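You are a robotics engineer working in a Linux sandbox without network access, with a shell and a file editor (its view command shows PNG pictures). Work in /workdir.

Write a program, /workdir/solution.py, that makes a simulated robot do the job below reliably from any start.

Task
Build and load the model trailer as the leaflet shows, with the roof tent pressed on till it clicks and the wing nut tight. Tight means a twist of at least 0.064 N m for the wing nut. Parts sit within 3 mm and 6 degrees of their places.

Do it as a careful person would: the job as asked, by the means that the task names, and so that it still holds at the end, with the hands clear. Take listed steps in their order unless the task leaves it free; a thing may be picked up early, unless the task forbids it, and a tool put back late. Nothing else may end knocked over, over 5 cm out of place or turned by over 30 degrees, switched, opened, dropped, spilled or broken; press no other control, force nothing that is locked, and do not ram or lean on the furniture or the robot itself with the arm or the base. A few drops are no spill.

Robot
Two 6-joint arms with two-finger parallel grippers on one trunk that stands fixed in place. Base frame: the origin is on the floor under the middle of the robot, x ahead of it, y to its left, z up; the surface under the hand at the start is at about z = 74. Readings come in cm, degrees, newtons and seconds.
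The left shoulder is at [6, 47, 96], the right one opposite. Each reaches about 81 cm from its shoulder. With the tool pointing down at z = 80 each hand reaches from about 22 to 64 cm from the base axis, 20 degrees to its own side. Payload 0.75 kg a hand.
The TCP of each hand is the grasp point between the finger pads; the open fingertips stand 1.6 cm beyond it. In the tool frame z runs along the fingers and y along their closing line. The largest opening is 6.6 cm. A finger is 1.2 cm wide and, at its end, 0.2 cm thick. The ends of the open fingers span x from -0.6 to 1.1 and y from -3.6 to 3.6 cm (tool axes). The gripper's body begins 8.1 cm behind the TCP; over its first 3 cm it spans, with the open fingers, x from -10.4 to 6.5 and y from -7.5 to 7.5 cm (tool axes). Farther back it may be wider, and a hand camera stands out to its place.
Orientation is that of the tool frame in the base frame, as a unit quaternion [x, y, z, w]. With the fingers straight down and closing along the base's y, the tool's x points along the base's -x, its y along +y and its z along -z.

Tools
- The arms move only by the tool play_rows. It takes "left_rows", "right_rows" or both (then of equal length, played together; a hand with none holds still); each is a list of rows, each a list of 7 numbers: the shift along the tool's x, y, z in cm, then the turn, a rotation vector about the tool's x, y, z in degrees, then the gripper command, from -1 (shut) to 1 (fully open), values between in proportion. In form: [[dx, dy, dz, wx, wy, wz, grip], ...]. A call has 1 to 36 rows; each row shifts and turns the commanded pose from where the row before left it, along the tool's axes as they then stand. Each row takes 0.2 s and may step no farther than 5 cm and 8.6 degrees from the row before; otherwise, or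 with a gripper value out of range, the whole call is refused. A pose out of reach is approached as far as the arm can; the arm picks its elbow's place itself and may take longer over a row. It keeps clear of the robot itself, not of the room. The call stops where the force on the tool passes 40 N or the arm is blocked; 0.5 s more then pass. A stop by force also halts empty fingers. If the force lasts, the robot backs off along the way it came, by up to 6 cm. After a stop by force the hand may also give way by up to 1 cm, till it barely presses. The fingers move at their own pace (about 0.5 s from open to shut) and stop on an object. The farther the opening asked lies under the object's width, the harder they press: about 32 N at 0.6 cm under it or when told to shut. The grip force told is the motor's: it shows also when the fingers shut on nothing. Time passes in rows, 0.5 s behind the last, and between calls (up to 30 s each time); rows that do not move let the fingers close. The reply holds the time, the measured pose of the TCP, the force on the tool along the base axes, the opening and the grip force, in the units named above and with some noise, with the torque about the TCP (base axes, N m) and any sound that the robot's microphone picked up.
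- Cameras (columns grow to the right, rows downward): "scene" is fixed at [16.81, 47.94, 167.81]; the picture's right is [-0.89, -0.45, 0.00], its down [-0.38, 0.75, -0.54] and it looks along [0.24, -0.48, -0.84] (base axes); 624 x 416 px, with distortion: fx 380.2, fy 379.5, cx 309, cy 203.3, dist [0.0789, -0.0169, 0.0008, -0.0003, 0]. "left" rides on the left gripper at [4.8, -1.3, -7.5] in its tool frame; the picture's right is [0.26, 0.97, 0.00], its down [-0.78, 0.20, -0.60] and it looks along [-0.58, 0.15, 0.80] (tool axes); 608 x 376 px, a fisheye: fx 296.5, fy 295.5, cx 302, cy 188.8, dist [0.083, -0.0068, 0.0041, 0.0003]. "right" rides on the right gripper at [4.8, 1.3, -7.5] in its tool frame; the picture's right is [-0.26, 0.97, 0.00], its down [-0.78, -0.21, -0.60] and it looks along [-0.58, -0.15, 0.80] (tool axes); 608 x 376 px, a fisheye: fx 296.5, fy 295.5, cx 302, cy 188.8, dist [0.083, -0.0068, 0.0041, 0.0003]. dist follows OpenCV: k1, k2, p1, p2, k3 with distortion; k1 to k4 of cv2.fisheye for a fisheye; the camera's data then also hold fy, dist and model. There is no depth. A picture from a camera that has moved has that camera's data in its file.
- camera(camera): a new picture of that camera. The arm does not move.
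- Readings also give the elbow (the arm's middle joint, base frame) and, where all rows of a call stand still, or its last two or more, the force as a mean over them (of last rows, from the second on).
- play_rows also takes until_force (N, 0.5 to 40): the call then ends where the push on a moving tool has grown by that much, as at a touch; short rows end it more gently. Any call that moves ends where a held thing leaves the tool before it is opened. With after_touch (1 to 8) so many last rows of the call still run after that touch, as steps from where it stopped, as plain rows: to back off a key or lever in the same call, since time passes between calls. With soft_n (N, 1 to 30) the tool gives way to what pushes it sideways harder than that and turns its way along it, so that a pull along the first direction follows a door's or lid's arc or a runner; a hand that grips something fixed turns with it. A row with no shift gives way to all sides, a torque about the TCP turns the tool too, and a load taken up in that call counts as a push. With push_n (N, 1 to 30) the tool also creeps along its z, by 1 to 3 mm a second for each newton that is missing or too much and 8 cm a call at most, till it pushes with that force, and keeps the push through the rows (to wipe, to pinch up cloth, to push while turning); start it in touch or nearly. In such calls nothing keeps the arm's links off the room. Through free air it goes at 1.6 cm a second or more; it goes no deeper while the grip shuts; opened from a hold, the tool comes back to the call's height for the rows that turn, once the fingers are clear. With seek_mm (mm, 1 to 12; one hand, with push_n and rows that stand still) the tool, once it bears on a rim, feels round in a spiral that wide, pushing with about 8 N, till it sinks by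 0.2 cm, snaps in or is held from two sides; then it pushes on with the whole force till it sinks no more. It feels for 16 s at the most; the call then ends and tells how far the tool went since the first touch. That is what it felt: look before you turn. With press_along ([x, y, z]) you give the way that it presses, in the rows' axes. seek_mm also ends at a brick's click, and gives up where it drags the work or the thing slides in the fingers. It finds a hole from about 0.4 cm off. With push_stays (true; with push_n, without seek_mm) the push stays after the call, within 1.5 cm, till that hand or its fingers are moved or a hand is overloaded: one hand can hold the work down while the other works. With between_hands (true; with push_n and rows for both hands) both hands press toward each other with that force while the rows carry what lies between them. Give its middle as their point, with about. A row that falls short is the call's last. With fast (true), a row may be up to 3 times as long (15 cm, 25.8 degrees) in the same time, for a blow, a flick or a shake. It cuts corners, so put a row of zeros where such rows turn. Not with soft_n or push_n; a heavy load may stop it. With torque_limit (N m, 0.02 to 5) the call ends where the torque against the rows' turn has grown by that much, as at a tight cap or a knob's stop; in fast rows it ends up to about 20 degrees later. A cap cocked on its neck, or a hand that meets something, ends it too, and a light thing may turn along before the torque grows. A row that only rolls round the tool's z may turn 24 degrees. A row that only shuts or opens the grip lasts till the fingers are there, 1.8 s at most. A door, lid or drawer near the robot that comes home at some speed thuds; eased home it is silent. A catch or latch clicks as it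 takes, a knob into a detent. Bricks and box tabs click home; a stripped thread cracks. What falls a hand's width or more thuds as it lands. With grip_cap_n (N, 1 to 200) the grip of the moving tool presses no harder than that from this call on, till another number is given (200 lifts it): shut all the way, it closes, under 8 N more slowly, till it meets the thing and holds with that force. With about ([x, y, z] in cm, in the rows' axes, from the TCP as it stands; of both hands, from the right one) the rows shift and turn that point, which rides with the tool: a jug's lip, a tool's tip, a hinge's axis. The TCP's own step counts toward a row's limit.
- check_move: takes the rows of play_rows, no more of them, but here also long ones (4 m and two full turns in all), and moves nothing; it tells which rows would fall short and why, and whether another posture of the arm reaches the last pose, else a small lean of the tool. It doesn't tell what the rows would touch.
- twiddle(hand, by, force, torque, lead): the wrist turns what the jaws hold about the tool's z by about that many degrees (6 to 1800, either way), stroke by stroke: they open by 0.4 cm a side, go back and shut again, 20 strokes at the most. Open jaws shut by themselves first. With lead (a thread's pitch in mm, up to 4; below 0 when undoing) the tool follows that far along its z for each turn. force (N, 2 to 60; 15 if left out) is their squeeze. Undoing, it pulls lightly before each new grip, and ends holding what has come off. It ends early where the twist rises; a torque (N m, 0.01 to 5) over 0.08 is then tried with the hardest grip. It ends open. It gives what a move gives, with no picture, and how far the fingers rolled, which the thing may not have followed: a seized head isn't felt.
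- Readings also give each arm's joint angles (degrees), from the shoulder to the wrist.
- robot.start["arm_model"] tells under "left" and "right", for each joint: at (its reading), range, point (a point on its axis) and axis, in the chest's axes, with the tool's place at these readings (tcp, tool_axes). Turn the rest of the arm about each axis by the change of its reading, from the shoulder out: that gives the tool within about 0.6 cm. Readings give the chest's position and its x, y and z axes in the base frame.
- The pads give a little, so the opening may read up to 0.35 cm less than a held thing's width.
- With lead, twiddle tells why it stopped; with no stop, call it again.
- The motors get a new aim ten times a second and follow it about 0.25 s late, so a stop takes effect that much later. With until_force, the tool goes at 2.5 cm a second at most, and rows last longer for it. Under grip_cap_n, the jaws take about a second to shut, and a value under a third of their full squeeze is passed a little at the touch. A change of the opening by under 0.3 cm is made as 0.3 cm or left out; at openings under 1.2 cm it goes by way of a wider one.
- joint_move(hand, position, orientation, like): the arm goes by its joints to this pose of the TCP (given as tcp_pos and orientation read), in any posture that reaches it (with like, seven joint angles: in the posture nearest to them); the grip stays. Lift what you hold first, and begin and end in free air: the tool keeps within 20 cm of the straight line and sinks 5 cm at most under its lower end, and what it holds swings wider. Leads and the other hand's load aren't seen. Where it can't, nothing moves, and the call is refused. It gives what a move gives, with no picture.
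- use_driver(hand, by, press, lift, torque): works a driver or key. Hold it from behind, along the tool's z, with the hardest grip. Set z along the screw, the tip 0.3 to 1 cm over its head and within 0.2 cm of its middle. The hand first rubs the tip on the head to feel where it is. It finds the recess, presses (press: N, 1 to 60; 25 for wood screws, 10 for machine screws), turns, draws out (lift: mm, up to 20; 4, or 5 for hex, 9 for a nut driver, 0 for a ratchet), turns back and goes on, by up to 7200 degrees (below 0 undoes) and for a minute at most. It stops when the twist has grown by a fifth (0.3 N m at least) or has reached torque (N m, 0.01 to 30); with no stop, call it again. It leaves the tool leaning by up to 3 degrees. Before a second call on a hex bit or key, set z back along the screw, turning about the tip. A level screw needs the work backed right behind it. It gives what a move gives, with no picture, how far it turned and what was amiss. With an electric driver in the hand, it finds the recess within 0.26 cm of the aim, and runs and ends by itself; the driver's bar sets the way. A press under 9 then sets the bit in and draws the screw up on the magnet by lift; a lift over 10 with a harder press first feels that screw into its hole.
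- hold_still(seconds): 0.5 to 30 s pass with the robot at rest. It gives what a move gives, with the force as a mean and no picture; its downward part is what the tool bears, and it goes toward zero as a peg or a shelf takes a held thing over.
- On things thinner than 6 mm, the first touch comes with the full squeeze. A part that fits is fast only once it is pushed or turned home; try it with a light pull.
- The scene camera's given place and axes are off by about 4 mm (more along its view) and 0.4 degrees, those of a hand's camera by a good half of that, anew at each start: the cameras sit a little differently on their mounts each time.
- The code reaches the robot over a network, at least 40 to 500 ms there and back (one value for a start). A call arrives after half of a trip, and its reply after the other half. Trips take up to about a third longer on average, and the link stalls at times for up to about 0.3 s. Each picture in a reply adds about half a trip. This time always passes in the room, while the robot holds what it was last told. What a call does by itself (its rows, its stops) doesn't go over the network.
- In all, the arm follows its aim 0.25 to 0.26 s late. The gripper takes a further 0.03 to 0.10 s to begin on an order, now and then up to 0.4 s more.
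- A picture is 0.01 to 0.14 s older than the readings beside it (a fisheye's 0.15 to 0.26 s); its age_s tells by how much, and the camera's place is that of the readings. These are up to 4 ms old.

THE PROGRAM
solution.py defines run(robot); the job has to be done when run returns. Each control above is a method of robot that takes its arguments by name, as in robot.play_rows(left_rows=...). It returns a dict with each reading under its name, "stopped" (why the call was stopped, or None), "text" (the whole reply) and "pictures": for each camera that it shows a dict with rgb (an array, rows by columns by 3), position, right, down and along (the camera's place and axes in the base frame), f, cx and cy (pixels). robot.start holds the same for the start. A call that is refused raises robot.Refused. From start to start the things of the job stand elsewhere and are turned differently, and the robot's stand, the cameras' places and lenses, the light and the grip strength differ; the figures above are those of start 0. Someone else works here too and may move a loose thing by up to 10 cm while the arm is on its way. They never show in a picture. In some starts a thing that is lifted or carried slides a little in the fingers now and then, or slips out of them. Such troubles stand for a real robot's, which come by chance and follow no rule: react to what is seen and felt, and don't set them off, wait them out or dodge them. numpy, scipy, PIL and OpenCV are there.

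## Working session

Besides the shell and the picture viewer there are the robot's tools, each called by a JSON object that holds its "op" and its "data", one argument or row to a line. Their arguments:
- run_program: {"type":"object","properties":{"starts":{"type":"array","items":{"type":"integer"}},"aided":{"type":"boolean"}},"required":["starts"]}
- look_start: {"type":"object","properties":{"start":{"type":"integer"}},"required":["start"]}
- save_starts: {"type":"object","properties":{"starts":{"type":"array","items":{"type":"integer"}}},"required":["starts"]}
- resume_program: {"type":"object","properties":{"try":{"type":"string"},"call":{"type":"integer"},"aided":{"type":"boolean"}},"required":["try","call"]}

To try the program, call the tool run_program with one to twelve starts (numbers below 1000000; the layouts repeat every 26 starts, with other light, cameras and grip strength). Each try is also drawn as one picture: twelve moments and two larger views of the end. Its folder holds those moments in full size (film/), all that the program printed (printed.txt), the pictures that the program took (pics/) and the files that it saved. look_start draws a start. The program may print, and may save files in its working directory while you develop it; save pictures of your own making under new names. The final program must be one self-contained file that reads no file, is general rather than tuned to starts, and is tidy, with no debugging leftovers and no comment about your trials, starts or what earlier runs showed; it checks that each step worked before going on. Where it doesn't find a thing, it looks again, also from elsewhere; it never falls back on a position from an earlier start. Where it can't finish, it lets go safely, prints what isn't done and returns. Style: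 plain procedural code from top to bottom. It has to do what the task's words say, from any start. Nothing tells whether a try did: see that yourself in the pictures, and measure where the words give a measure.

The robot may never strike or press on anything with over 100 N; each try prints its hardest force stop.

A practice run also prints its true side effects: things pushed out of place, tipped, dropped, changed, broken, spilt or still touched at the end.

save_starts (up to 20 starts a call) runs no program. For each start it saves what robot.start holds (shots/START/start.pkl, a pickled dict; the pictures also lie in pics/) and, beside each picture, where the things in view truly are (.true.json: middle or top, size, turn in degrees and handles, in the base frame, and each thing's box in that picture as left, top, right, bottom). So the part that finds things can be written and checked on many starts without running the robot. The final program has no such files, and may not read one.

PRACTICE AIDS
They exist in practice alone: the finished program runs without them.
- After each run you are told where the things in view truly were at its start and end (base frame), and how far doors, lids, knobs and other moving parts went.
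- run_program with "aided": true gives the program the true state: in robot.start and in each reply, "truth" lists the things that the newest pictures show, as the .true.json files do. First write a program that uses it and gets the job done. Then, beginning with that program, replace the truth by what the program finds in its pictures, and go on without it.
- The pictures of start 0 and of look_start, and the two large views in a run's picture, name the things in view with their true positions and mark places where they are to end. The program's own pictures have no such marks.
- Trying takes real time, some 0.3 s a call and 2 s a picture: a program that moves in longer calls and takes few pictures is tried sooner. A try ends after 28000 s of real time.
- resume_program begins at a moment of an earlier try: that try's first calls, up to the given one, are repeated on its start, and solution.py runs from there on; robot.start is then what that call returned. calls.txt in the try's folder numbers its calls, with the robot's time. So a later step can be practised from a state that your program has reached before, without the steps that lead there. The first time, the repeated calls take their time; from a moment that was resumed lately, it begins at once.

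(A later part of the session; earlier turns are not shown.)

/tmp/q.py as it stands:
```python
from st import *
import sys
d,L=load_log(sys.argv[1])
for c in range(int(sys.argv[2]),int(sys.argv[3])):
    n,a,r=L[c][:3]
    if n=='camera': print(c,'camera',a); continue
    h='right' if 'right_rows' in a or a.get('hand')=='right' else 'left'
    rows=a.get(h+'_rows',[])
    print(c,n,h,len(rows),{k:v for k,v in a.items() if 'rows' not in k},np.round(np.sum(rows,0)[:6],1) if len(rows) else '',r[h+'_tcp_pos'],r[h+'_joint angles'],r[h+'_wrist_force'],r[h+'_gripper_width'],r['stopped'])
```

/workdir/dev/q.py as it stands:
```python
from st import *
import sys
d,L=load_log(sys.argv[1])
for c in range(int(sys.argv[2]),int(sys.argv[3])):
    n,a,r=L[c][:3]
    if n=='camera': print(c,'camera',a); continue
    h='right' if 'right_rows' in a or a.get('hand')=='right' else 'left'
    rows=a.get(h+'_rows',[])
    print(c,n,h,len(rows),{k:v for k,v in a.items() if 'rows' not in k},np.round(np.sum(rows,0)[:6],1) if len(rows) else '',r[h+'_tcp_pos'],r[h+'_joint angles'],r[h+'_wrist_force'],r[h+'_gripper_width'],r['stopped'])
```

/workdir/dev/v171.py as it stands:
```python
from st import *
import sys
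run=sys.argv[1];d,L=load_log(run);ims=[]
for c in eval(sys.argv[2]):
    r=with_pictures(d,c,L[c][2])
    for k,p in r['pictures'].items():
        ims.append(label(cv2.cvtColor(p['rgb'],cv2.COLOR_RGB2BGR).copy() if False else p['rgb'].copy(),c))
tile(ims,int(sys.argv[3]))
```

```bash
cd /workdir/runs; for r in 026_* 030_* 031_*; do if awk '/CHECKPOINT 10 /,0' $r/trace.txt | grep -q " DRAW "; then echo == $r; awk '/CHECKPOINT 10 /,0' $r/trace.txt | grep -E "CHECKPOINT (10|14) |stand|DRAW|short|drawn" | cut -c1-150 | head -16; fi; done | head -150
```

```text
== 026_start145
[516] CHECKPOINT 10 time 942.60 real 1291.49
[516] stand (-6.4, -2, 10) 8.00 13.64
[516] DRAW 1.04 10.48 [  1.04   0.03   0.     0.     0.   -10.48] [-5.6   6.68  2.93] 20.00
[526]   short [ 0.11 -0.25  0.01  0.59  0.   -1.26] [11.1, 9.1, -2.0]
[527]   drawn [ 0.1  -0.25 -0.02  0.5   0.   -0.86] 0.49 [8.3, 6.9, 1.4]
[533] DRAW 0.44 2.17 [-0.03 -0.44  0.08 -0.11 -0.   -2.17] [-5.6  -0.5   2.82] 5.00
[751] CHECKPOINT 14 time 1312.30 real 1901.62
[751] stand (-6.4, -2.8, -20) 2.79 13.25
[751] DRAW 0.64 27.76 [-0.24  0.59  0.    0.    0.   27.76] [-5.6  -6.89  2.91] 10.00
[760]   short [ 0.97 -0.2   0.1   0.04 -0.42  3.24] [-0.2, -5.0, 0.0]
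[761]   drawn [ 1.23 -0.78  0.13 -0.27 -0.74 -1.65] 0.75 [11.2, 0.0, -2.8]
[767] DRAW 0.45 9.49 [-0.04  0.45  0.04  0.06  0.14  9.49] [-5.6  -6.89  2.91] 10.00
[778]   short [ 0.62 -0.44 -0.09 -0.7   0.1   2.71] [-1.3, -7.2, 1.9]
[779]   drawn [ 0.45 -0.12 -0.   -0.46 -0.29 -1.28] 0.61 [-3.8, -9.3, 1.4]
[785] DRAW 0.71 6.18 [-0.32  0.63  0.06  0.2  -0.45  6.18] [-5.6   2.19  2.91] 10.00
[794]   short [-0.31  0.33  0.05 -0.02 -0.18  2.73] [-11.8, -9.8, 0.1]
== 030_start161
[632] CHECKPOINT 10 time 1235.00 real 1758.12
[632] stand (-6.4, -2, 10) 8.12 13.27
[632] DRAW 0.57 10.74 [  0.46  -0.34   0.     0.     0.   -10.74] [-5.6   6.68  2.93] 20.00
[642]   short [ 0.   -0.47 -0.06  0.11  0.33 -2.56] [12.1, 10.1, -1.4]
[643]   drawn [-0.01 -0.38  0.01 -0.14  0.65 -0.49] 0.51 [-6.1, -5.9, -0.3]
[649] DRAW 0.69 3.67 [-0.34 -0.6  -0.01 -0.6  -0.05 -3.67] [-5.6  -7.1   2.86] 0.00
[888] CHECKPOINT 14 time 1668.80 real 2177.49
[888] stand (-5.8, -2.8, -26) 3.20 13.20
[888] DRAW 1.08 33.08 [-1.07 -0.1   0.    0.    0.   33.08] [-5.6   6.68  2.93] 20.00
[899]   short [-0.3   0.3   0.08 -0.44 -0.39  3.19] [-13.4, -10.8, 0.1]
[900]   drawn [-0.15  0.37  0.17 -0.23 -0.69  0.42] 0.57 [-7.4, -5.9, 0.1]
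[906] DRAW 1.16 6.08 [ 0.45  1.07  0.01 -0.49 -0.32  6.08] [-5.6  -6.2   2.82] 5.00
[917]   short [ 0.27  0.18  0.15  0.67 -0.27  2.09] [15.9, 10.3, -2.9]
[918]   drawn [ 0.22 -0.12  0.11  0.31 -0.19  0.05] 0.51 [11.4, 6.0, -0.2]
[924] DRAW 0.31 2.64 [ 0.06  0.3   0.1  -0.1  -0.29  2.64] [-5.6  -3.6   2.86] 0.00
== 031_start171
[712] CHECKPOINT 10 time 1281.00 real 1888.77
[712] stand (-6.4, -2, 10) 8.13 13.17
[712] DRAW 0.25 10.83 [  0.19  -0.16   0.     0.     0.   -10.83] [-5.6  -7.1   2.86] 0.00 [8.21 0.16 0.95 0.01] [1.72 0.26 0.54 0.05]
[721]   short [-0.32  0.48 -0.02  0.22  0.45 -1.92] [-8.6, -4.5, 1.9]
[722]   drawn [-0.01  0.3  -0.03  0.13  0.43  0.74] 0.59 [-1.8, 1.6, 4.4]
[728] DRAW 0.77 5.60 [ 0.72 -0.29 -0.02  0.55  0.1  -5.6 ] [-5.6   0.3   2.89] 5.00 [7.87 0.33 0.75 0.05] [1.72 0.32 0.54 0.05]
[739]   short [ 0.21 -0.32  0.1   0.16 -0.49 -0.34] [12.7, 9.7, -1.9]
[740]   drawn [-0.22 -0.3   0.11  0.02 -0.3   2.29] 0.50 [11.3, 6.4, -3.2]
[746] DRAW 0.54 0.27 [-0.14 -0.52 -0.01 -0.42  0.02 -0.27] [-5.6  -0.5   2.82] 5.00 [2.13 0.33 0.53 0.05] [7.63 0.32 0.54 0.05]
[1034] CHECKPOINT 14 time 1871.10 real 2683.78
[1034] stand (-6.4, -3, -20) 2.80 13.32
[1034] DRAW 0.63 29.95 [-0.33  0.53  0.    0.    0.   29.95] [-5.6  -6.89  2.91] 10.00 [ 0.31  0.11  0.97 12.  ] [0.3  0.03 0.41 0.29]
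[1043]   short [ 1.25 -0.6   0.08 -0.26 -0.34  2.79] [-1.5, -7.9, 0.8]
[1044]   drawn [ 1.7  -0.95  0.1  -0.56 -0.78 -1.29] 0.98 [-1.5, -11.9, 1.4]
[1056] DRAW 1.95 1.29 [ 1.7  -0.95  0.1  -0.56 -0.78 -1.29] [-5.6  -0.5   2.82] 5.00 [0.31 0.05 0.46 0.47] [0.3  0.03 0.41 0.29]
[1065] DRAW 1.95 1.29 [ 1.7  -0.95  0.1  -0.56 -0.78 -1.29] [-5.6  -0.5   2.82] 5.00 [0.31 0.05 0.46 0.47] [0.3  0.03 0.41 0.29]
```

```bash
cd /workdir/runs/031_start175; cat printed.txt; grep -E "CHECKPOINT|stand|DRAW|MOVE|NO PLAN|DRAG|HANDED|ELSEWHERE|SWAPPED|UNSEEN|FAILED|NO GRASP|LOST|SEARCH|MISSED|TOO FAR|REFOUND|NOT SEATED|SUSPECT|in\?|seated\?" trace.txt | cut -c1-170 | awk '/CHECKPOINT 2 /,0' | head -150
```

```text
began 19:21:58
Not done: tank, side, hoop, hoop, rack, wheel, tent, nut
ended 20:38:04 calls 1734 real 4566 in robot 3682 cpu 472
[138] CHECKPOINT 2 time 317.30 real 738.15
[138] MOVE tank 1 left False 4.20 lean 0.57 0.00 [-0.4   0.    3.21] [37.2  -0.67 74.79] 317.30
[157] MOVE tank 1 right True 4.20 lean 0.00 0.00 [-0.4   0.    3.21] [ 49.6  -11.57  81.03] 355.10
[182]   in? 0.02 0.01 [-0.   -0.01 -0.01 -0.16  0.41  0.26]
[187]   seated? 1 0.91 0 False
[189]   seated? 2 0.92 0 False
[189] CHECKPOINT 3 time 410.60 real 855.29
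[189] MOVE cooler 1 left False 5.50 lean 23.52 25.00 [0.   0.94 2.96] [25.98  3.85 73.94] 410.60
[209] MOVE cooler 1 right True 5.50 lean 0.00 0.00 [0.   0.4  3.26] [ 49.64 -17.18  81.03] 449.80
[234]   in? 0.02 0.01 [-0.   -0.    0.    0.02 -0.04  0.23]
[239]   seated? 1 0.82 0 False
[241]   seated? 2 0.89 0 False
[241] CHECKPOINT 4 time 502.60 real 963.18
[241] MOVE chest 1 left False 3.45 lean 15.17 15.00 [-0.75  0.    2.91] [37.21 -0.66 74.79] 502.60
[251]    GRASP FAILED 4.70 3.45 [-0.33 -0.27  0.61  0.36 -0.35  0.31]
[252]    NO GRASP [-0.31 -0.27  0.59  0.33 -0.31  0.3 ]
[255] MOVE chest 1 left False 3.45 lean 15.04 15.00 [0.02 0.   3.12] [37.21 -0.66 74.79] 529.80
[272] MOVE chest 1 right True 3.45 lean 0.00 0.00 [-0.4   0.    3.06] [ 49.5  -22.85  81.03] 561.00
[306]   in? 0.14 -0.01 [ 0.12  0.07 -0.04  0.52 -0.5  -0.14]
[311]   seated? 1 0.92 0 False
[313]   seated? 2 0.90 0 False
[313] CHECKPOINT 5 time 625.20 real 1110.35
[313] MOVE can 2 left False 1.58 lean 0.27 0.00 [-0.4   0.    4.06] [26.   -0.63 73.94] 625.20
[331] MOVE can 2 right True 1.58 lean 20.00 20.00 [0.88 0.   3.84] [52.37 -4.57 80.43] 657.90
[351]   in? 0.30 0.49 [-0.06  0.29  0.46  0.62  1.08 -0.08]
[351]   MISSED can 2 False
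[370]   in? 0.05 0.10 [-0.01  0.04  0.07  0.58 -0.71 -0.38]
[376]   seated? 1 0.85 0 False
[378]   seated? 2 0.88 0 False
[378] CHECKPOINT 6 time 730.20 real 1236.17
[378] MOVE can 1 left True 1.58 lean 30.14 30.00 [-1.08  0.    3.66] [47.08 -4.36 80.43] 730.20
[409]   in? 0.10 0.40 [-0.06  0.07  0.36 -0.16  1.28  0.24]
[409]   MISSED can 1 False
[424]   in? 0.14 0.30 [ 0.07  0.1   0.28  0.77 -0.41  0.68]
[430]   seated? 1 0.86 0 False
[433]   seated? 2 0.87 0 False
[433] CHECKPOINT 7 time 815.20 real 1337.59
[433] MOVE bottle 1 left True 2.16 lean 39.28 40.00 [-0.55 -0.15  3.5 ] [49.77 -2.34 80.43] 815.20
[454]   in? 0.29 0.77 [-0.01  0.29  0.76  0.87 -0.15 -0.1 ]
[454]   MISSED bottle 1 False
[475]   in? 0.42 1.37 [ 0.21  0.36  1.33  1.62 -1.65 -0.03]
[475]   MISSED bottle 1 False
[493]   in? 0.10 0.04 [0.08 0.05 0.04 0.35 0.31 0.4 ]
[499]   seated? 1 0.69 0 False
[501]   seated? 2 0.81 0 False
[501] CHECKPOINT 8 time 915.70 real 1476.52
[501] MOVE side 1 right True 0.56 lean 4.98 5.00 [0.5  0.   2.82] [ 55.2  -17.35  81.03] 915.70
[534]   in? 0.11 -0.03 [-0.03  0.1  -0.04  0.02  0.1   0.12]
[540]   seated? 1 0.87 0 False
[542]   seated? 2 0.91 0 False
[542] CHECKPOINT 9 time 987.00 real 1560.24
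[542] MOVE side 2 right True 0.56 lean 0.32 0.00 [0.4  0.   2.86] [ 44.02 -17.06  81.03] 987.00
[576]   in? 0.05 0.15 [-0.04  0.02  0.14 -0.39  0.14 -0.17]
[582]   seated? 1 0.86 0 False
[584]   seated? 2 0.85 0 False
[584] CHECKPOINT 10 time 1057.60 real 1650.06
[584] stand 0 1.56 1.56
[584] MOVE end 2 right True 0.56 lean 5.04 5.00 [0.5  0.   3.42] [49.73 -7.9  81.03] 1057.60
[601]   TOO FAR
[601]   MISSED end 2 None
[606]   TOO FAR
[606]   MISSED end 2 None
[614] REFOUND TRAILER [-1.16 -0.26  0.16 -1.34  0.1   5.45]
[624]   TOO FAR
[624]   MISSED end 2 None
[629]   TOO FAR
[629]   MISSED end 2 None
[631] INSERT FAILED
[650] MOVE end 2 right True 0.56 lean 4.87 5.00 [-2.1   0.    3.42] [48.02 -7.95 81.03] 1201.90
[678]   in? 0.40 1.33 [ 0.37 -0.1   1.29  0.02 -0.78  0.51]
[678]   MISSED end 2 False
[696]   in? 0.04 0.10 [ 0.02 -0.01  0.07 -0.51 -0.47  0.17]
[702]   seated? 1 0.76 0 False
[704]   seated? 2 0.80 0 False
[704] CHECKPOINT 11 time 1294.50 real 2054.15
[704] MOVE end 1 right True 0.56 lean 0.51 0.00 [0.4  0.   2.86] [ 49.35 -26.78  81.03] 1294.50
[730]   in? 0.15 0.03 [ 0.07 -0.11  0.03 -1.37 -0.06  0.06]
[736]   seated? 1 0.74 0 False
[738]   seated? 2 0.78 0 False
[752]   SUSPECT tank 1
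[753]   seated? 1 0.37 0.51 [ 0.02 -0.76  0.45 -2.8   1.    0.1 ]
[755]   seated? 2 0.37 0.57 [ 0.   -0.17  0.66 -1.36  1.66  0.13]
[757]   seated? 3 0.38 0.57 [ 0.   -0.17  0.66 -1.36  1.66  0.13]
[759]   seated? 4 0.40 0.58 [ 0.   -0.17  0.66 -1.36  1.66  0.13]
[759]   NOT SEATED tank 1
[759]   SUSPECT side 2
[760]   seated? 1 0.38 0 False
[762]   seated? 2 0.37 0.45 [ 0.21 -0.11 -0.18 -6.37 -1.08 12.32]
[764]   seated? 3 0.36 0.38 [ 0.21 -0.11 -0.18 -6.37 -1.08 12.32]
[766]   seated? 4 0.34 0.41 [ 0.19  0.41 -0.08 -2.14  3.35 14.28]
[766]   NOT SEATED side 2
[772] SEARCH side 2 [ 42.85 -17.88  74.79] 0.79 [ 44.12 -16.7   83.03  99.8  -79.52 -26.68]
[772] CHECKPOINT 2 time 1459.60 real 2325.34
[772] stand 0 15.69 15.69
[772] MOVE tank 1 right True 5.60 lean 6.57 5.00 [-0.   -0.28  3.24] [ 48.02 -11.86  81.03] 1459.60
[777]    UNSEEN CLOSE tank 1
[781] MOVE tank 1 right True 5.60 lean 2.79 0.00 [0.   0.4  3.21] [ 48.02 -11.86  81.03] 1505.20
[800]   in? 0.23 0.87 [ 0.14  0.16  0.86 -0.15 -0.12 -0.42]
[800]   MISSED tank 1 False
[821]   MISSED tank 1 None
[824]   MISSED tank 1 None
[826] INSERT FAILED
[835] MOVE tank 1 right True 5.60 lean 8.10 10.00 [-0.   -0.16  3.26] [ 48.09 -11.92  81.03] 1586.40
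[853]   in? 0.08 0.82 [ 0.05  0.06  0.77  1.   -0.41 -0.06]
[853]   MISSED tank 1 False
[865]   in? 0.12 0.89 [ 0.05  0.09  0.76  1.49 -1.65  0.34]
[865]   MISSED tank 1 False
[882]   in? 0.12 0.76 [ 0.07  0.09  0.72 -0.   -0.79 -0.12]
[882]   MISSED tank 1 False
[892]   in? 0.14 0.75 [ 0.06  0.13  0.72  0.48 -0.42  0.01]
[892]   MISSED tank 1 False
[907]   in? 0.05 0.79 [ 0.05  0.01  0.75 -0.76 -0.34  0.01]
[907]   MISSED tank 1 False
[925]   in? 0.14 0.75 [ 0.06  0.1   0.72  0.11 -0.62  0.4 ]
[925]   MISSED tank 1 False
[942]   in? 0.05 0.75 [ 0.03  0.03  0.73 -0.02 -0.56 -0.07]
[942]   MISSED tank 1 False
[953]   in? 0.13 0.77 [ 0.06  0.1   0.73 -0.47 -0.47  0.38]
[953]   MISSED tank 1 False
[967]   in? 0.12 0.73 [ 0.01 -0.09  0.7   0.37 -0.22  0.47]
[967]   MISSED tank 1 False
[977]   in? 0.14 0.73 [ 0.06  0.1   0.71 -0.26 -0.16  0.33]
[977]   MISSED tank 1 False
[990]   in? 0.09 0.86 [0.05 0.06 0.85 0.37 0.02 0.12]
[990]   MISSED tank 1 False
[1001]   in? 0.10 0.89 [ 0.05  0.08  0.87 -0.21  0.35 -0.1 ]
[1001]   MISSED tank 1 False
[1003] INSERT FAILED
[1012] MOVE tank 1 right True 5.60 lean 7.81 5.00 [0.   0.28 3.24] [ 48.23 -11.72  81.03] 1816.00
[1017]    UNSEEN CLOSE tank 1
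[1021] MOVE tank 1 right True 5.60 lean 0.74 5.00 [-0.   -0.28  3.24] [ 48.23 -11.72  81.03] 1830.30
[1049]   in? 0.10 0.78 [ 0.05  0.09  0.77  0.18 -0.18 -0.  ]
[1049]   MISSED tank 1 False
[1059]   in? 0.05 0.82 [0.01 0.05 0.78 0.6  0.4  0.15]
[1059]   MISSED tank 1 False
[1072]   in? 0.04 0.86 [ 0.   -0.03  0.81 -1.38 -0.12  0.14]
[1072]   MISSED tank 1 False
[1087]   in? 0.06 0.81 [ 0.03  0.05  0.77  0.42 -0.51 -0.01]
[1087]   MISSED tank 1 False
[1102]   in? 0.13 0.71 [ 0.05  0.1   0.67  0.06 -0.66  0.19]
[1102]   MISSED tank 1 False
[1113]   in? 0.15 0.89 [ 0.07  0.12  0.81 -1.15 -0.94 -0.09]
[1113]   MISSED tank 1 False
[1127]   in? 0.15 0.91 [ 0.07 -0.12  0.82 -0.98 -1.35  0.28]
[1127]   MISSED tank 1 False
[1149]   in? 0.27 1.06 [ 0.05  0.2   0.91 -1.94 -2.17  1.02]
[1149]   MISSED tank 1 False
[1168]   in? 0.24 0.87 [0.06 0.2  0.77 2.84 0.25 0.76]
[1168]   MISSED tank 1 False
[1182]   in? 0.09 0.67 [ 0.03  0.05  0.64 -0.25 -0.58  0.52]
```

```bash
cd /workdir/runs/031_start175; awk '/CHECKPOINT 10 /,/INSERT FAILED/' trace.txt | cut -c1-170 | head -70; cd /workdir/dev;  python3 q.py 031_start175 592 612 | cut -c1-250; python3 v171.py 031_start175 "[594,600,601,605,606,612,614,623]" 2
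```

```text
[584] CHECKPOINT 10 time 1057.60 real 1650.06
[584] stand 0 1.56 1.56
[584]   plan 1.57 [0] 0
[584] MOVE end 2 right True 0.56 lean 5.04 5.00 [0.5  0.   3.42] [49.73 -7.9  81.03] 1057.60
[586]    stock 0.80 1038.41 [-0.1  -0.01  0.04 -0.29  0.09 -0.05]
[586]    sight end 2 0.90 61.00 [-0.   -0.01 -0.    0.01 -0.   -0.08]
[589]    stock 0.80 568.41 [-0.05  0.03  0.06  0.05  0.06  0.05]
[589]    sight end 2 0.77 59.28 [ 0.    0.01 -0.   -0.01 -0.01 -0.17]
[591]    in [-0.05  0.07  0.02 -0.01  0.21 -0.16]
[592]    shut 0.49 0.56 27.10
[595]    load end 2 0.78 50.04 [-0.03  0.   -0.03 -0.18  0.62 -0.13]
[595]    trailer 0.63 538.67 [ 0.08  0.07  0.11 -0.11 -0.11 -0.04]
[595]     carrier 0.70 233.17 [-0.   -0.    0.02  0.36  0.04  0.02]
[596]   POST 27 4.99 0.0 [ 0.2  -0.75 -0.63] 18.45
[600]    load end 2 0.82 46.43 [ 0.15 -0.   -0.16  0.99 13.9   0.66]
[600]    trailer 0.67 502.93 [-0.01  0.05 -0.08 -0.19  0.24 -0.04]
[600]     carrier 0.68 180.87 [ 0.    0.   -0.    0.14 -0.02  0.  ]
[601]    trailer 0.63 396.65 [-0.11  0.08 -0.17  0.23  0.    0.29]
[601]     carrier 0.66 163.68 [-0.01 -0.06 -0.07 -0.22  0.    0.  ]
[601]    across False 0.79 82.37 [ 0.12 -0.01 -0.08  1.11 -1.92  0.41]
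[601]   over 1.55 [-0.69  0.25  1.88  0.32 12.51 -0.72]
[601]   TOO FAR
[601]   MISSED end 2 None
[605]    load end 2 0.74 49.66 [ 0.07  0.03 -0.05  1.17  5.24 -0.3 ]
[605]    trailer 0.61 456.89 [ 0.07  0.14 -0.07  0.43 -0.15 -0.03]
[605]     carrier 0.70 185.86 [-0.01  0.01  0.    0.1  -0.03  0.01]
[606]    trailer 0.64 420.04 [-0.16 -0.13 -0.08 -0.47  0.25  0.45]
[606]     carrier 0.68 173.92 [-0.03 -0.02 -0.02 -0.23 -0.02 -0.04]
[606]    across False 0.81 93.36 [ 0.1   0.02 -0.07  0.96 -0.96  0.25]
[606]   over 1.55 [ 0.51  0.74  1.73 -0.07  4.49  0.51]
[606]   TOO FAR
[606]   MISSED end 2 None
[611]    load end 2 0.72 59.47 [-0.09  0.04 -0.07  0.67  0.77 -0.9 ]
[611]    trailer 0.26 190.71 [-1.16 -0.42  0.1  -1.25  0.68  0.49]
[614]   large [(np.float64(0.65), 368), (np.float64(0.36), 176), (np.float64(0.38), 242)]
[614] REFOUND TRAILER [-1.16 -0.26  0.16 -1.34  0.1   5.45]
[618]    load end 2 0.75 54.80 [ 0.25  0.   -0.19  0.84  6.49  0.89]
[618]    trailer 0.51 404.56 [ 0.17  0.   -0.13  0.9   0.23 -0.19]
[618]     carrier 0.63 147.81 [ 0.01 -0.02  0.04  0.21 -0.08 -0.01]
[619]   POST 50 4.20 0.0 [ 0.45 -0.77 -0.45] 13.11
[623]    load end 2 0.69 38.34 [ 0.03 -0.   -0.04  0.09  1.22  0.33]
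[623]    trailer 0.51 339.89 [-0.06  0.   -0.07 -0.24  0.28  0.13]
[623]     carrier 0.65 118.41 [-0.02  0.   -0.   -0.06 -0.01  0.04]
[624]    trailer 0.49 394.20 [-0.47 -0.22  0.07 -0.39 -0.3  -0.8 ]
[624]     carrier 0.53 193.33 [-0.   -0.06 -0.12  0.24  0.09 -0.13]
[624]    across False 0.83 84.16 [ 0.25 -0.03 -0.22  2.2  -1.66  1.48]
[624]   over 1.56 [2.68 1.62 1.61 1.53 0.2  0.62]
[624]   TOO FAR
[624]   MISSED end 2 None
[628]    load end 2 0.76 42.21 [-0.04  0.07  0.02  0.38 -0.06  1.74]
[628]    trailer 0.55 358.39 [ 0.06 -0.03  0.    0.24 -0.15 -0.13]
[628]     carrier 0.61 114.18 [ 0.01 -0.02  0.02  0.2  -0.09  0.02]
[629]    trailer 0.50 400.73 [-0.52 -0.16  0.08 -0.9  -0.09 -0.63]
[629]     carrier 0.54 195.94 [-0.03 -0.06 -0.12  0.14  0.01 -0.25]
[629]    across False 0.83 94.22 [-0.17 -0.06  0.09  0.23 -0.14  0.74]
[629]   over 1.56 [ 2.19  1.5   1.63  1.02 -0.19 -2.  ]
[629]   TOO FAR
[629]   MISSED end 2 None
[631] INSERT FAILED
592 play_rows right 2 {} [0. 0. 0. 0. 0. 0.] [38.14, -38.35, 79.62] [19.0, 16.9, 0.0, 124.8, -10.8, 38.3, -62.8] [2.8, 0.3, 7.9] 0.49 None
593 play_rows right 5 {} [ 0.1 -0.8 -2.8  1.6 -0.4  0.2] [38.05, -38.49, 81.35] [18.9, 14.0, 0.0, 124.5, -10.2, 41.4, -63.8] [-0.6, -0.4, -5.2] 0.49 None
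594 play_rows right 23 {} [-17.6 -30.5  -6.7   7.6   0.9 -86.7] [50.44, -7.69, 87.43] [43.9, 52.4, 0.0, 42.3, -7.3, 79.7, -132.4] [1.4, 1.7, 2.3] 0.49 None
595 camera {'camera': 'right'}
596 play_rows right 3 {} [-0.5 -0.3  1.2  0.7 -0.9 -0.4] [50.22, -7.49, 86.28] [44.0, 52.5, 0.0, 44.2, -6.6, 77.5, -132.1] [6.8, 6.5, 10.2] 0.49 None
597 play_rows left 15 {} [-33.8 -19.9  15.2  18.1 -24.8  72.8] [49.54, 4.14, 96.88] [39.1, 34.8, 0.0, 62.0, 20.5, 56.7, -45.6] [-7.4, 6.4, -0.9] 6.61 None
598 play_rows right 3 {} [ 0.1 -0.1 -0.3  0.1  0.1  0.1] [50.14, -7.46, 86.29] [44.0, 52.6, 0.0, 44.1, -6.5, 77.7, -132.1] [-4.8, -5.6, 2.3] 0.49 None
599 play_rows right 2 {} [-0.2 -0.1  0.1  0.2 -0.3 -0.3] [50.13, -7.44, 86.28] [44.0, 52.6, 0.0, 44.1, -6.3, 77.7, -132.3] [-1.1, -0.9, 4.9] 0.49 None
600 camera {'camera': 'right'}
601 camera {'camera': 'left'}
602 play_rows right 15 {} [ -0.6   0.8   0.2  -0.5 -12.4   0.4] [49.55, -8.33, 85.67] [40.8, 63.9, 0.0, 22.8, 2.4, 97.0, -135.8] [-3.0, -5.3, -0.5] 0.49 None
603 play_rows right 3 {} [-0.  -0.3 -0.9  0.8  0.9 -0.2] [49.49, -8.11, 86.07] [41.0, 63.4, 0.0, 22.9, 2.4, 96.8, -136.1] [-4.5, -5.6, -0.4] 0.49 None
604 play_rows right 3 {} [-0.1 -0.   0.2 -0.1 -0.1  0.1] [49.51, -7.96, 86.01] [41.1, 63.6, 0.0, 22.7, 2.4, 96.6, -136.0] [6.6, 4.8, 1.2] 0.49 None
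605 camera {'camera': 'right'}
606 camera {'camera': 'left'}
607 play_rows right 7 {} [-0.8  1.   0.1 -0.4 -4.7  0.7] [48.63, -8.7, 86.07] [40.1, 62.9, 0.0, 24.3, 5.3, 98.8, -136.4] [14.5, 11.3, 2.5] 0.49 None
608 play_rows left 15 {} [ 34.8  15.9 -16.9 -18.4  26.  -72.6] [32.73, 41.71, 100.19] [9.9, -17.3, 0.0, 119.4, 1.8, 74.6, 6.7] [6.7, -1.1, 0.6] 6.61 None
609 play_rows right 6 {} [-0.9  0.6 -1.7  0.5  0.4 -0.7] [47.65, -9.14, 86.99] [40.3, 57.4, 0.0, 33.3, 5.5, 95.7, -136.8] [17.1, 14.2, 0.4] 0.49 None
610 play_rows right 10 {} [ 0.8 -0.4  1.6 -1.2 -0.9  0.9] [47.63, -8.3, 86.37] [40.9, 62.8, 0.0, 23.9, 5.7, 100.5, -135.5] [-10.6, -6.7, -1.4] 0.49 None
611 camera {'camera': 'right'}
```

```bash
cd /workdir/dev; python3 ov.py 031_start175 "[595,600,601,605,606,611]" 1 "(0,0,608,376)" 2; sed -n 75,135p ../src/25_models.py
```

```text
def bottle_model():
    radius, collar, top = 1.08, 0.7, 4.38
    body = lathe(0, 0, [(0.92, 0), (radius, 0.15), (radius, 2.95), (0.97, 3.3), (0.6, 3.65)], 24)
    return [body, lathe(0, 0, [(collar, 3.65), (collar, top)])], [circle_mark(0, 0, top, 0.48)], []


def mudguard_model():
    half_y, thick, foot, crown, top = 1.3, 0.23, 3.8, 2.5, 2.17
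    solids, marks = [slab(crown, half_y, top - thick, top)], []
    for s in SIDES:
        solids.append(block(s * foot, s * 5.12, -half_y, half_y, 0, thick))
        slope = ((foot, thick), (foot, 0), (foot - thick, 0), (crown, top), (crown - thick, top - thick))
        solids.append(np.array([(s * x, t * half_y, z) for x, z in slope for t in SIDES]))
        marks.append(circle_mark(s * 4.3, 0, thick, 0.27))
    return solids, marks, []


def panel_model(half_x, peg_x):
    half_y, top = 0.28, 2.72
    solids = [slab(half_x, half_y, 0, top)] + [peg(s * peg_x, 0, 0, -1.1, 0.27) for s in SIDES]
    return solids, [mark for s in SIDES for mark in strap_marks(s * peg_x, 0.56, half_y + 0.01, 0, top + 0.02)], []


def side_model():
    return panel_model(8.77, 5.5)


def end_model():
    return panel_model(4.97, 3.0)


def hoop_model():
    leg, half, under, top = 5.6, 0.43, 6.5, 7.33
    solids = [slab(leg + half, half, under, top)]
    for s in SIDES:
        solids += [block(s * (leg - half), s * (leg + half), -half, half, 0, under),
                   peg(s * leg, 0, 0, -1.1, 0.27), peg(s * 3.4, 0, top, 1.0, 0.25)]
    return solids, [], []


def rack_model():
    """The stud stands at -y, the tent's pocket at +y."""
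    top, plate, inner, end, bar, stud = 0.3, 3.1, 4.85, 10.1, 8.7, 0.23
    solids = [slab(plate, bar, 0, top), lathe(0, -5.22, [(stud, top), (stud, 3.45)], 10)]
    solids += pocket(0, 3.7, top, 2.58, 4.42, 0.5)
    marks = []
    for s in SIDES:
        solids += [block(-inner, inner, s * bar, s * end, 0, top), block(s * inner, s * 5.3, -end, end, 0, 1.35)]
        solids += [block(s * plate, s * inner, t * 4.25, t * 4.8, 0, top) for t in SIDES]
        marks += [circle_mark(s * 3.4, t * 9.4, top, 0.31) for t in SIDES]
    return solids, marks, []


def tent_model():
    half_y, top, base = 2.59, 2.38, 0.55
    solids = [slab(4.35, 2.55, 0, base), slab(4.35, half_y, base, top, 0.48)]
    return solids, [mark for s in SIDES for mark in strap_marks(s * 2.4, 0.22, half_y + 0.02, 0.6, top + 0.02)], []


def wheel_model():
    radius, side, top, shoulder = 2.83, 2.55, 2.22, 0.32
```

View /workdir/v/a.png

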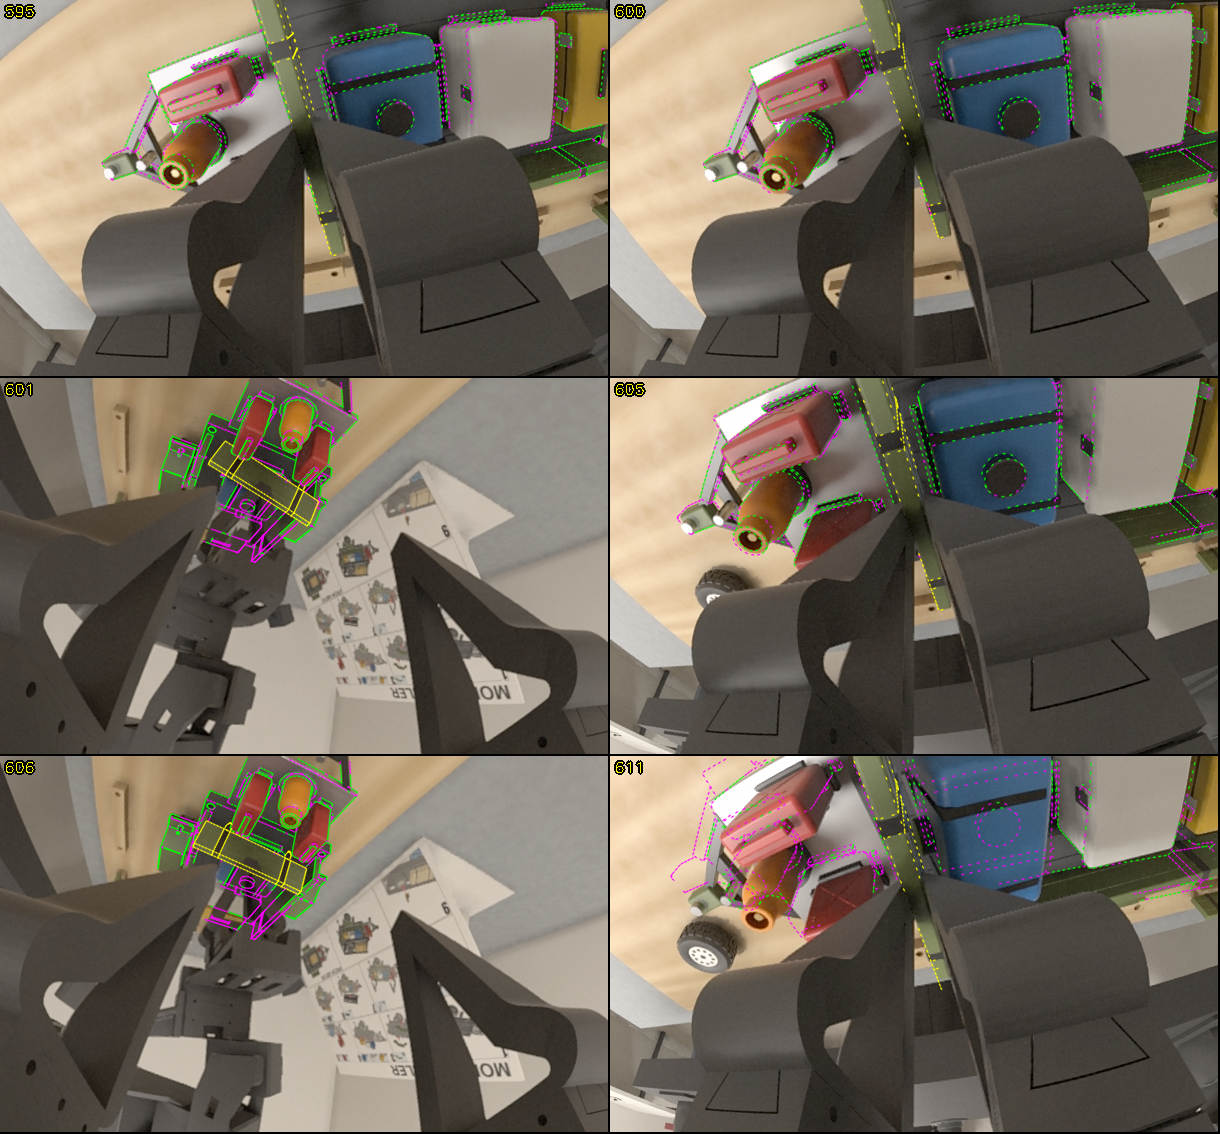

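```bash
cd /workdir/runs; grep -c "TOO FAR" 02[6-9]_*/trace.txt 03*/trace.txt | grep -v ":0"; for r in 02[0-9]_* 03*_*; do [ -f $r/trace.txt ] || continue; s=$(awk '/CHECKPOINT 17 /,0' $r/trace.txt | grep -E "in\?|MISSED|stroke" | head -5 | sed -E 's/^\[[0-9]+\] *//' | awk '{if($1=="in?") printf "in %s %s | ", $2,$3; else if($1=="MISSED") printf "MISS | "; else {gsub(/\[/,"");gsub(/\]/,""); printf "st %s (%s %s %s) | ", $2,$3,$4,$5}}'); [ -n "$s" ] && echo "$r $s"; done; grep -n "def within_reach" -A14 ../src/45_space.py; grep -n "def travel_path" -A40 ../src/45_space.py
```

```text
031_start173/trace.txt:2
031_start175/trace.txt:4
020_start33 in 0.07 0.71 | st True (-0.03 0.02 0.42) | st True (-0.02 0.01 0.42) | st True (-0.05 0.01 0.41) | st True (-0.05 -0.01 0.4) | 
020_start52 in 0.05 0.54 | st True (-0.04 0.04 0.38) | st True (-0.06 -0. 0.46) | st True (-0.05 0.02 0.4) | st True (-0.04 0.03 0.28) | 
023_start104 in 0.08 0.56 | st True (0.02 0.03 0.37) | st True (-0.01 0.02 0.37) | st True (0.01 0.02 0.29) | st True (-0.03 0.03 0.25) | 
023_start105 in 0.06 0.46 | st True (0.01 0.08 0.32) | st True (-0.04 0.04 0.32) | st True (-0.05 -0.01 0.42) | st True (-0.1 -0.09 0.65) | 
023_start106 in 0.01 0.47 | st True (-0.04 0.11 0.33) | st True (-0.01 0.04 0.35) | st True (-0.04 0.01 0.42) | st True (0. 0.04 0.27) | 
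023_start107 in 0.07 0.58 | st True (-0.01 0.03 0.42) | st True (-0.05 -0.01 0.49) | st True (-0.04 0.03 0.39) | st True (-0.04 -0.01 0.4) | 
023_start108 in 0.14 0.88 | MISS | in 0.04 0.52 | st True (-0.02 0.08 0.3) | st True (-0.08 0.01 0.46) | 
023_start111 in 0.02 0.54 | st True (-0.01 0.03 0.36) | st False (0.29 0.44 0.54) | 
023_start112 in 0.05 0.51 | st True (-0.04 0.04 0.4) | st True (-0.06 0.02 0.39) | st True (-0.06 0.04 0.33) | st True (-0.04 -0.02 0.41) | 
023_start113 in 0.13 0.65 | st True (-0.01 0.03 0.4) | st True (-0.05 -0.02 0.52) | st True (-0.08 -0.03 0.48) | st True (-0.06 0.04 0.27) | 
023_start114 in 0.13 0.58 | st True (0.02 0.03 0.4) | st True (-0.12 -0.03 0.51) | st True (-0.06 0.02 0.37) | st True (-0.03 -0.01 0.36) | 
024_start117 in 0.20 0.77 | st 0.71 (-0. 0.03 0.42) | st 0.68 (-0.06 -0.02 0.55) | st 0.73 (-0.05 -0.03 0.51) | st 0.68 (-0.05 -0. 0.39) | 
024_start118 in 0.04 0.49 | st 0.83 (-0.02 0.03 0.4) | st 0.71 (-0.08 0.02 0.48) | st 0.71 (-0.08 -0.01 0.45) | st 0.77 (-0.07 0.02 0.35) | 
024_start120 in 0.06 0.48 | st 0.71 (-0.02 0.04 0.39) | st 0.59 (-0.03 0.02 0.4) | st 0.65 (-0.07 0.01 0.44) | st 0.66 (-0.09 -0.01 0.47) | 
024_start121 in 0.05 0.56 | st 0.71 (-0.04 -0.01 0.49) | st 0.81 (-0. 0.02 0.37) | st 0.69 (-0.05 -0.02 0.41) | st 0.74 (-0.02 0.02 0.31) | 
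024_start122 in 0.08 0.49 | st 0.78 (-0.01 0.03 0.41) | st 0.78 (-0. 0.03 0.36) | st 0.75 (-0.04 0.05 0.31) | st 0.76 (-0.06 0.04 0.27) | 
024_start123 in 0.08 0.47 | st 0.76 (-0.02 0.03 0.36) | st 0.73 (-0.07 0.03 0.36) | st 0.70 (-0.1 -0. 0.46) | st 0.75 (-0.05 -0. 0.37) | 
024_start125 in 0.11 0.58 | st 0.76 (-0.04 0.01 0.45) | st 0.73 (-0.04 0. 0.42) | st 0.73 (-0.07 -0.02 0.47) | st 0.81 (-0.05 -0.03 0.42) | 
024_start126 in 0.03 0.47 | st 0.80 (-0.02 0.05 0.35) | st 0.72 (-0.03 0.06 0.32) | st 0.72 (-0.06 0.02 0.39) | st 0.74 (-0.05 0.03 0.34) | 
024_start127 in 0.03 0.51 | st 0.77 (-0.01 0.03 0.37) | st 0.82 (-0.04 0.01 0.35) | st 0.67 (-0.12 -0.04 0.55) | st 0.68 (-0.09 -0.03 0.43) | 
025_start128 in 0.04 0.57 | st 0.81 (0.01 0.03 0.4) | st 0.71 (-0.01 0.02 0.38) | st 0.66 (-0. -0. 0.39) | st 0.74 (-0. -0.01 0.35) | 
026_start140 in 0.04 0.50 | st 0.75 (0.02 0.04 0.41) | st 0.67 (-0.03 0. 0.45) | st 0.67 (-0.03 0.03 0.35) | st 0.71 (-0.03 0.04 0.31) | 
026_start141 in 0.05 0.43 | st 0.75 (-0.07 0. 0.51) | st 0.70 (-0.09 0.01 0.48) | st 0.68 (-0.07 -0. 0.45) | st 0.63 (-0.02 0.02 0.34) | 
026_start142 in 0.06 0.56 | st 0.78 (-0.05 0.02 0.42) | st 0.76 (-0.07 -0.01 0.46) | st 0.78 (-0.07 0.01 0.39) | st 0.72 (-0.02 0.01 0.35) | 
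026_start143 in 0.07 0.53 | st 0.55 (-0.03 -0.01 0.48) | st 0.51 (-0.03 0. 0.53) | st 0.44 (-0.02 0.12 0.25) | st 0.48 (-0.06 0.04 0.41) | 
026_start144 in 0.17 0.73 | st 0.76 (-0.05 0.03 0.44) | st 0.72 (-0.08 -0.01 0.51) | st 0.73 (-0.04 0.03 0.42) | st 0.64 (-0.11 -0. 0.49) | 
026_start145 in 2.68 0.18 | MISS | in 2.68 0.16 | MISS | in 2.69 0.19 | 
026_start147 in 0.09 0.61 | st 0.84 (-0.02 0.01 0.44) | st 0.75 (-0.05 0.01 0.45) | st 0.76 (-0.05 0.01 0.38) | st 0.65 (-0.09 -0.04 0.5) | 
026_start148 in 0.16 0.71 | st 0.70 (-0.02 0.04 0.46) | st 0.62 (-0.09 0.01 0.47) | st 0.65 (-0.05 0.04 0.38) | st 0.67 (-0.06 0.02 0.42) | 
026_start149 in 0.04 0.49 | st 0.78 (-0.03 0.06 0.38) | st 0.81 (-0.07 0.03 0.43) | st 0.81 (-0.06 0.01 0.41) | st 0.76 (-0.04 0.05 0.26) | 
026_start150 in 0.03 0.56 | st 0.68 (0.36 0.61 0.47) | in 0.04 0.48 | st 0.71 (-0.03 -0. 0.5) | st 0.72 (-0.1 -0.02 0.52) | 
026_start151 in 0.06 0.56 | st 0.71 (-0.05 0.02 0.43) | st 0.73 (-0.06 -0. 0.43) | st 0.71 (-0.03 0. 0.38) | st 0.68 (-0.08 -0.04 0.48) | 
030_start158 in 0.02 0.50 | st 0.76 (-0.04 0.06 0.34) | st 0.72 (-0.07 -0.01 0.54) | st 0.70 (-0.07 -0.02 0.48) | st 0.77 (-0.05 -0.03 0.42) | 
030_start159 in 0.13 0.77 | st 0.76 (-0.06 0.01 0.45) | st 0.81 (-0.1 0.01 0.48) | st 0.77 (-0.07 0.04 0.37) | st 0.73 (-0.01 0.02 0.33) | 
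030_start160 in 0.04 0.54 | st 0.78 (-0.02 0.03 0.41) | st 0.75 (-0.04 0.03 0.38) | st 0.75 (-0.06 0.01 0.4) | st 0.76 (-0.06 -0.02 0.42) | 
030_start163 in 0.22 0.69 | st 0 (0.1 0.15 0.56) | st 0 (0.05 -0.03 0.58) | st 0 (0.1 -0.09 0.55) | st 0 (0.03 -0.04 0.58) | 
030_start164 in 0.12 0.58 | st 0.84 (-0.01 0.02 0.45) | st 0.82 (-0.03 0.02 0.39) | st 0.82 (-0.04 0.03 0.34) | st 0.84 (-0.06 0.04 0.3) | 
030_start165 in 0.07 0.62 | st 0.73 (-0.05 0. 0.46) | st 0.74 (-0.06 -0.01 0.45) | st 0.75 (-0.06 -0.01 0.43) | st 0.67 (-0.06 -0.03 0.45) | 
030_start166 in 0.05 0.57 | st 0.71 (-0.01 0.04 0.39) | st 0.68 (-0.05 0.01 0.46) | st 0.72 (-0.02 0. 0.38) | st 0.64 (-0.02 -0. 0.35) | 
030_start167 in 0.03 0.50 | st 0.77 (-0.02 0.02 0.42) | st 0.73 (-0.04 0.04 0.32) | st 0.79 (-0.06 0.02 0.36) | st 0.64 (-0.11 -0.08 0.57) | 
030_start168 in 0.02 0.46 | st 0.72 (-0. 0.05 0.4) | st 0.78 (-0.01 0.01 0.43) | st 0.77 (-0.03 0.01 0.41) | st 0.79 (-0.04 0.02 0.37) | 
030_start169 in 0.04 0.52 | st 0.84 (-0.07 0.05 0.39) | st 0.76 (-0.03 -0. 0.39) | st 0.74 (-0.04 -0.04 0.45) | st 0.82 (-0.05 0.01 0.31) | 
031_start170 in 0.10 0.52 | st 0.78 (0. 0.03 0.38) | st 0.73 (-0.04 0.02 0.39) | st 0.70 (-0.03 -0. 0.44) | st 0.71 (-0.1 -0.01 0.44) | 
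031_start172 in 0.35 1.53 | MISS | in 0.21 0.77 | MISS | in 0.04 0.50 | 
031_start173 in 0.14 0.97 | MISS | in 0.21 1.09 | MISS | in 0.22 0.65 | 
031_start174 in 0.03 0.56 | st 0.65 (-0.06 0.02 0.43) | st 0.69 (-0.04 0.02 0.41) | st 0.64 (-0.04 0. 0.44) | st 0.72 (-0.03 0.02 0.33) | 
031_start176 in 0.03 0.38 | st 0.78 (-0.05 0.02 0.47) | st 0.72 (-0.05 0.04 0.41) | st 0.74 (-0.05 0.02 0.39) | st 0.79 (-0.03 -0.01 0.39) | 
031_start177 in 0.06 0.51 | st 0.72 (-0.08 -0. 0.5) | st 0.71 (-0.06 0.02 0.47) | st 0.76 (-0.05 -0.02 0.49) | st 0.72 (-0.01 -0.02 0.39) | 
031_start178 in 0.13 0.75 | MISS | in 0.01 0.50 | st 0.84 (-0.04 0. 0.45) | st 0.70 (-0.01 0. 0.4) | 
031_start179 in 0.17 0.72 | MISS | in 0.23 0.75 | MISS | in 0.02 0.44 | 
031_start180 in 0.02 0.44 | st 0.82 (-0.01 0.04 0.37) | st 0.73 (-0.01 0.03 0.39) | st 0.75 (-0.02 0.03 0.34) | st 0.71 (-0.04 0.03 0.35) | 
031_start181 in 0.03 0.53 | st 0.81 (-0.01 0.04 0.38) | st 0.73 (-0.06 -0.02 0.49) | st 0.69 (-0.08 -0.02 0.5) | st 0.72 (-0.06 -0.02 0.39) | 
81:def within_reach(hand, pose, reach=59.5):
82-    """The pose, drawn level toward the shoulder as far as the arm needs it."""
83-    wrist = pose[:3, 3] - HAND_LENGTH * pose[:3, 2] - SHOULDERS[hand]
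84-    allowed = np.sqrt(max(reach**2 - wrist[2] ** 2, 1)) / np.hypot(wrist[0], wrist[1])
85-    return frame((*wrist[:2] * min(0, allowed - 1), 0)) @ pose
86-
87-
88-def travel_path(job, hand, goal):
89-    """Joint angles of the lowest way to a pose that keeps well above everything: up, across, down."""
90-    arm, start = job["arms"][hand], tool_pose(job, hand)
91-    load = arm["load"]
92-    heights = height_map(job, [load["name"]] if load else [])[-1]
93-    points = [finger_points(job, arm["width"], arm["opening"])[::5], job["gripper"]["body"][::2]]
94-    points = np.vstack(points + ([carry(arm["hold"], load["skin"])] if load else []))
95-    ends = []
88:def travel_path(job, hand, goal):
89-    """Joint angles of the lowest way to a pose that keeps well above everything: up, across, down."""
90-    arm, start = job["arms"][hand], tool_pose(job, hand)
91-    load = arm["load"]
92-    heights = height_map(job, [load["name"]] if load else [])[-1]
93-    points = [finger_points(job, arm["width"], arm["opening"])[::5], job["gripper"]["body"][::2]]
94-    points = np.vstack(points + ([carry(arm["hold"], load["skin"])] if load else []))
95-    ends = []
96-    for pose in (start, goal):
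97-        rise = max(0.0, -headroom(heights, carry(pose, points)) + 0.3)
98-        ends.append(within_reach(hand, raised(pose, rise)) if rise else pose)
99-    for level in min(end[2, 3] for end in ends) + np.arange(0, 30, 2.0):
100-        up, over = (within_reach(hand, raised(end, level - end[2, 3])) if level > end[2, 3] else end for end in ends)
101-        across = swing_path(hand, arm_joints(hand, up), arm_joints(hand, over))
102-        if all(headroom(heights, carry(arm_pose(hand, joints), points)) > -0.3 for joints in across):
103-            break
104-    corners = [(start, ends[0]), (ends[0], up), None, (over, ends[1]), (ends[1], goal)]
105-    return [joints for pair in corners if pair is None or gap(*pair)[0] > 0.05
106-            for joints in (line_path(hand, *pair) if pair else across)]
107-
108-
109-def travel(job, hand, goal):
110-    """Takes a hand to a pose, after the other one has made way."""
111-    if not job["arms"][other_hand(hand)]["parked"]:
112-        park(job, other_hand(hand))
113-    job["arms"][hand]["parked"] = False
114-    return follow(job, hand, travel_path(job, hand, goal))
115-
116-
117-def pointing(yaw, lean=0.0, toward=0.0):
118-    """The tool pointing down, then leaning toward a bearing. At yaw 0 its camera faces away from the robot."""
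119-    return turn(2, toward) @ turn(1, -lean) @ turn(2, yaw - toward) @ turn(1, 180)
120-
121-
122-def park(job, hand):
123-    side = 1 if hand == "left" else -1
124-    job["arms"][hand]["parked"] = True
125-    return follow(job, hand, travel_path(job, hand, frame((32, 42 * side, 100)) @ pointing(0)))
126-
127-
```

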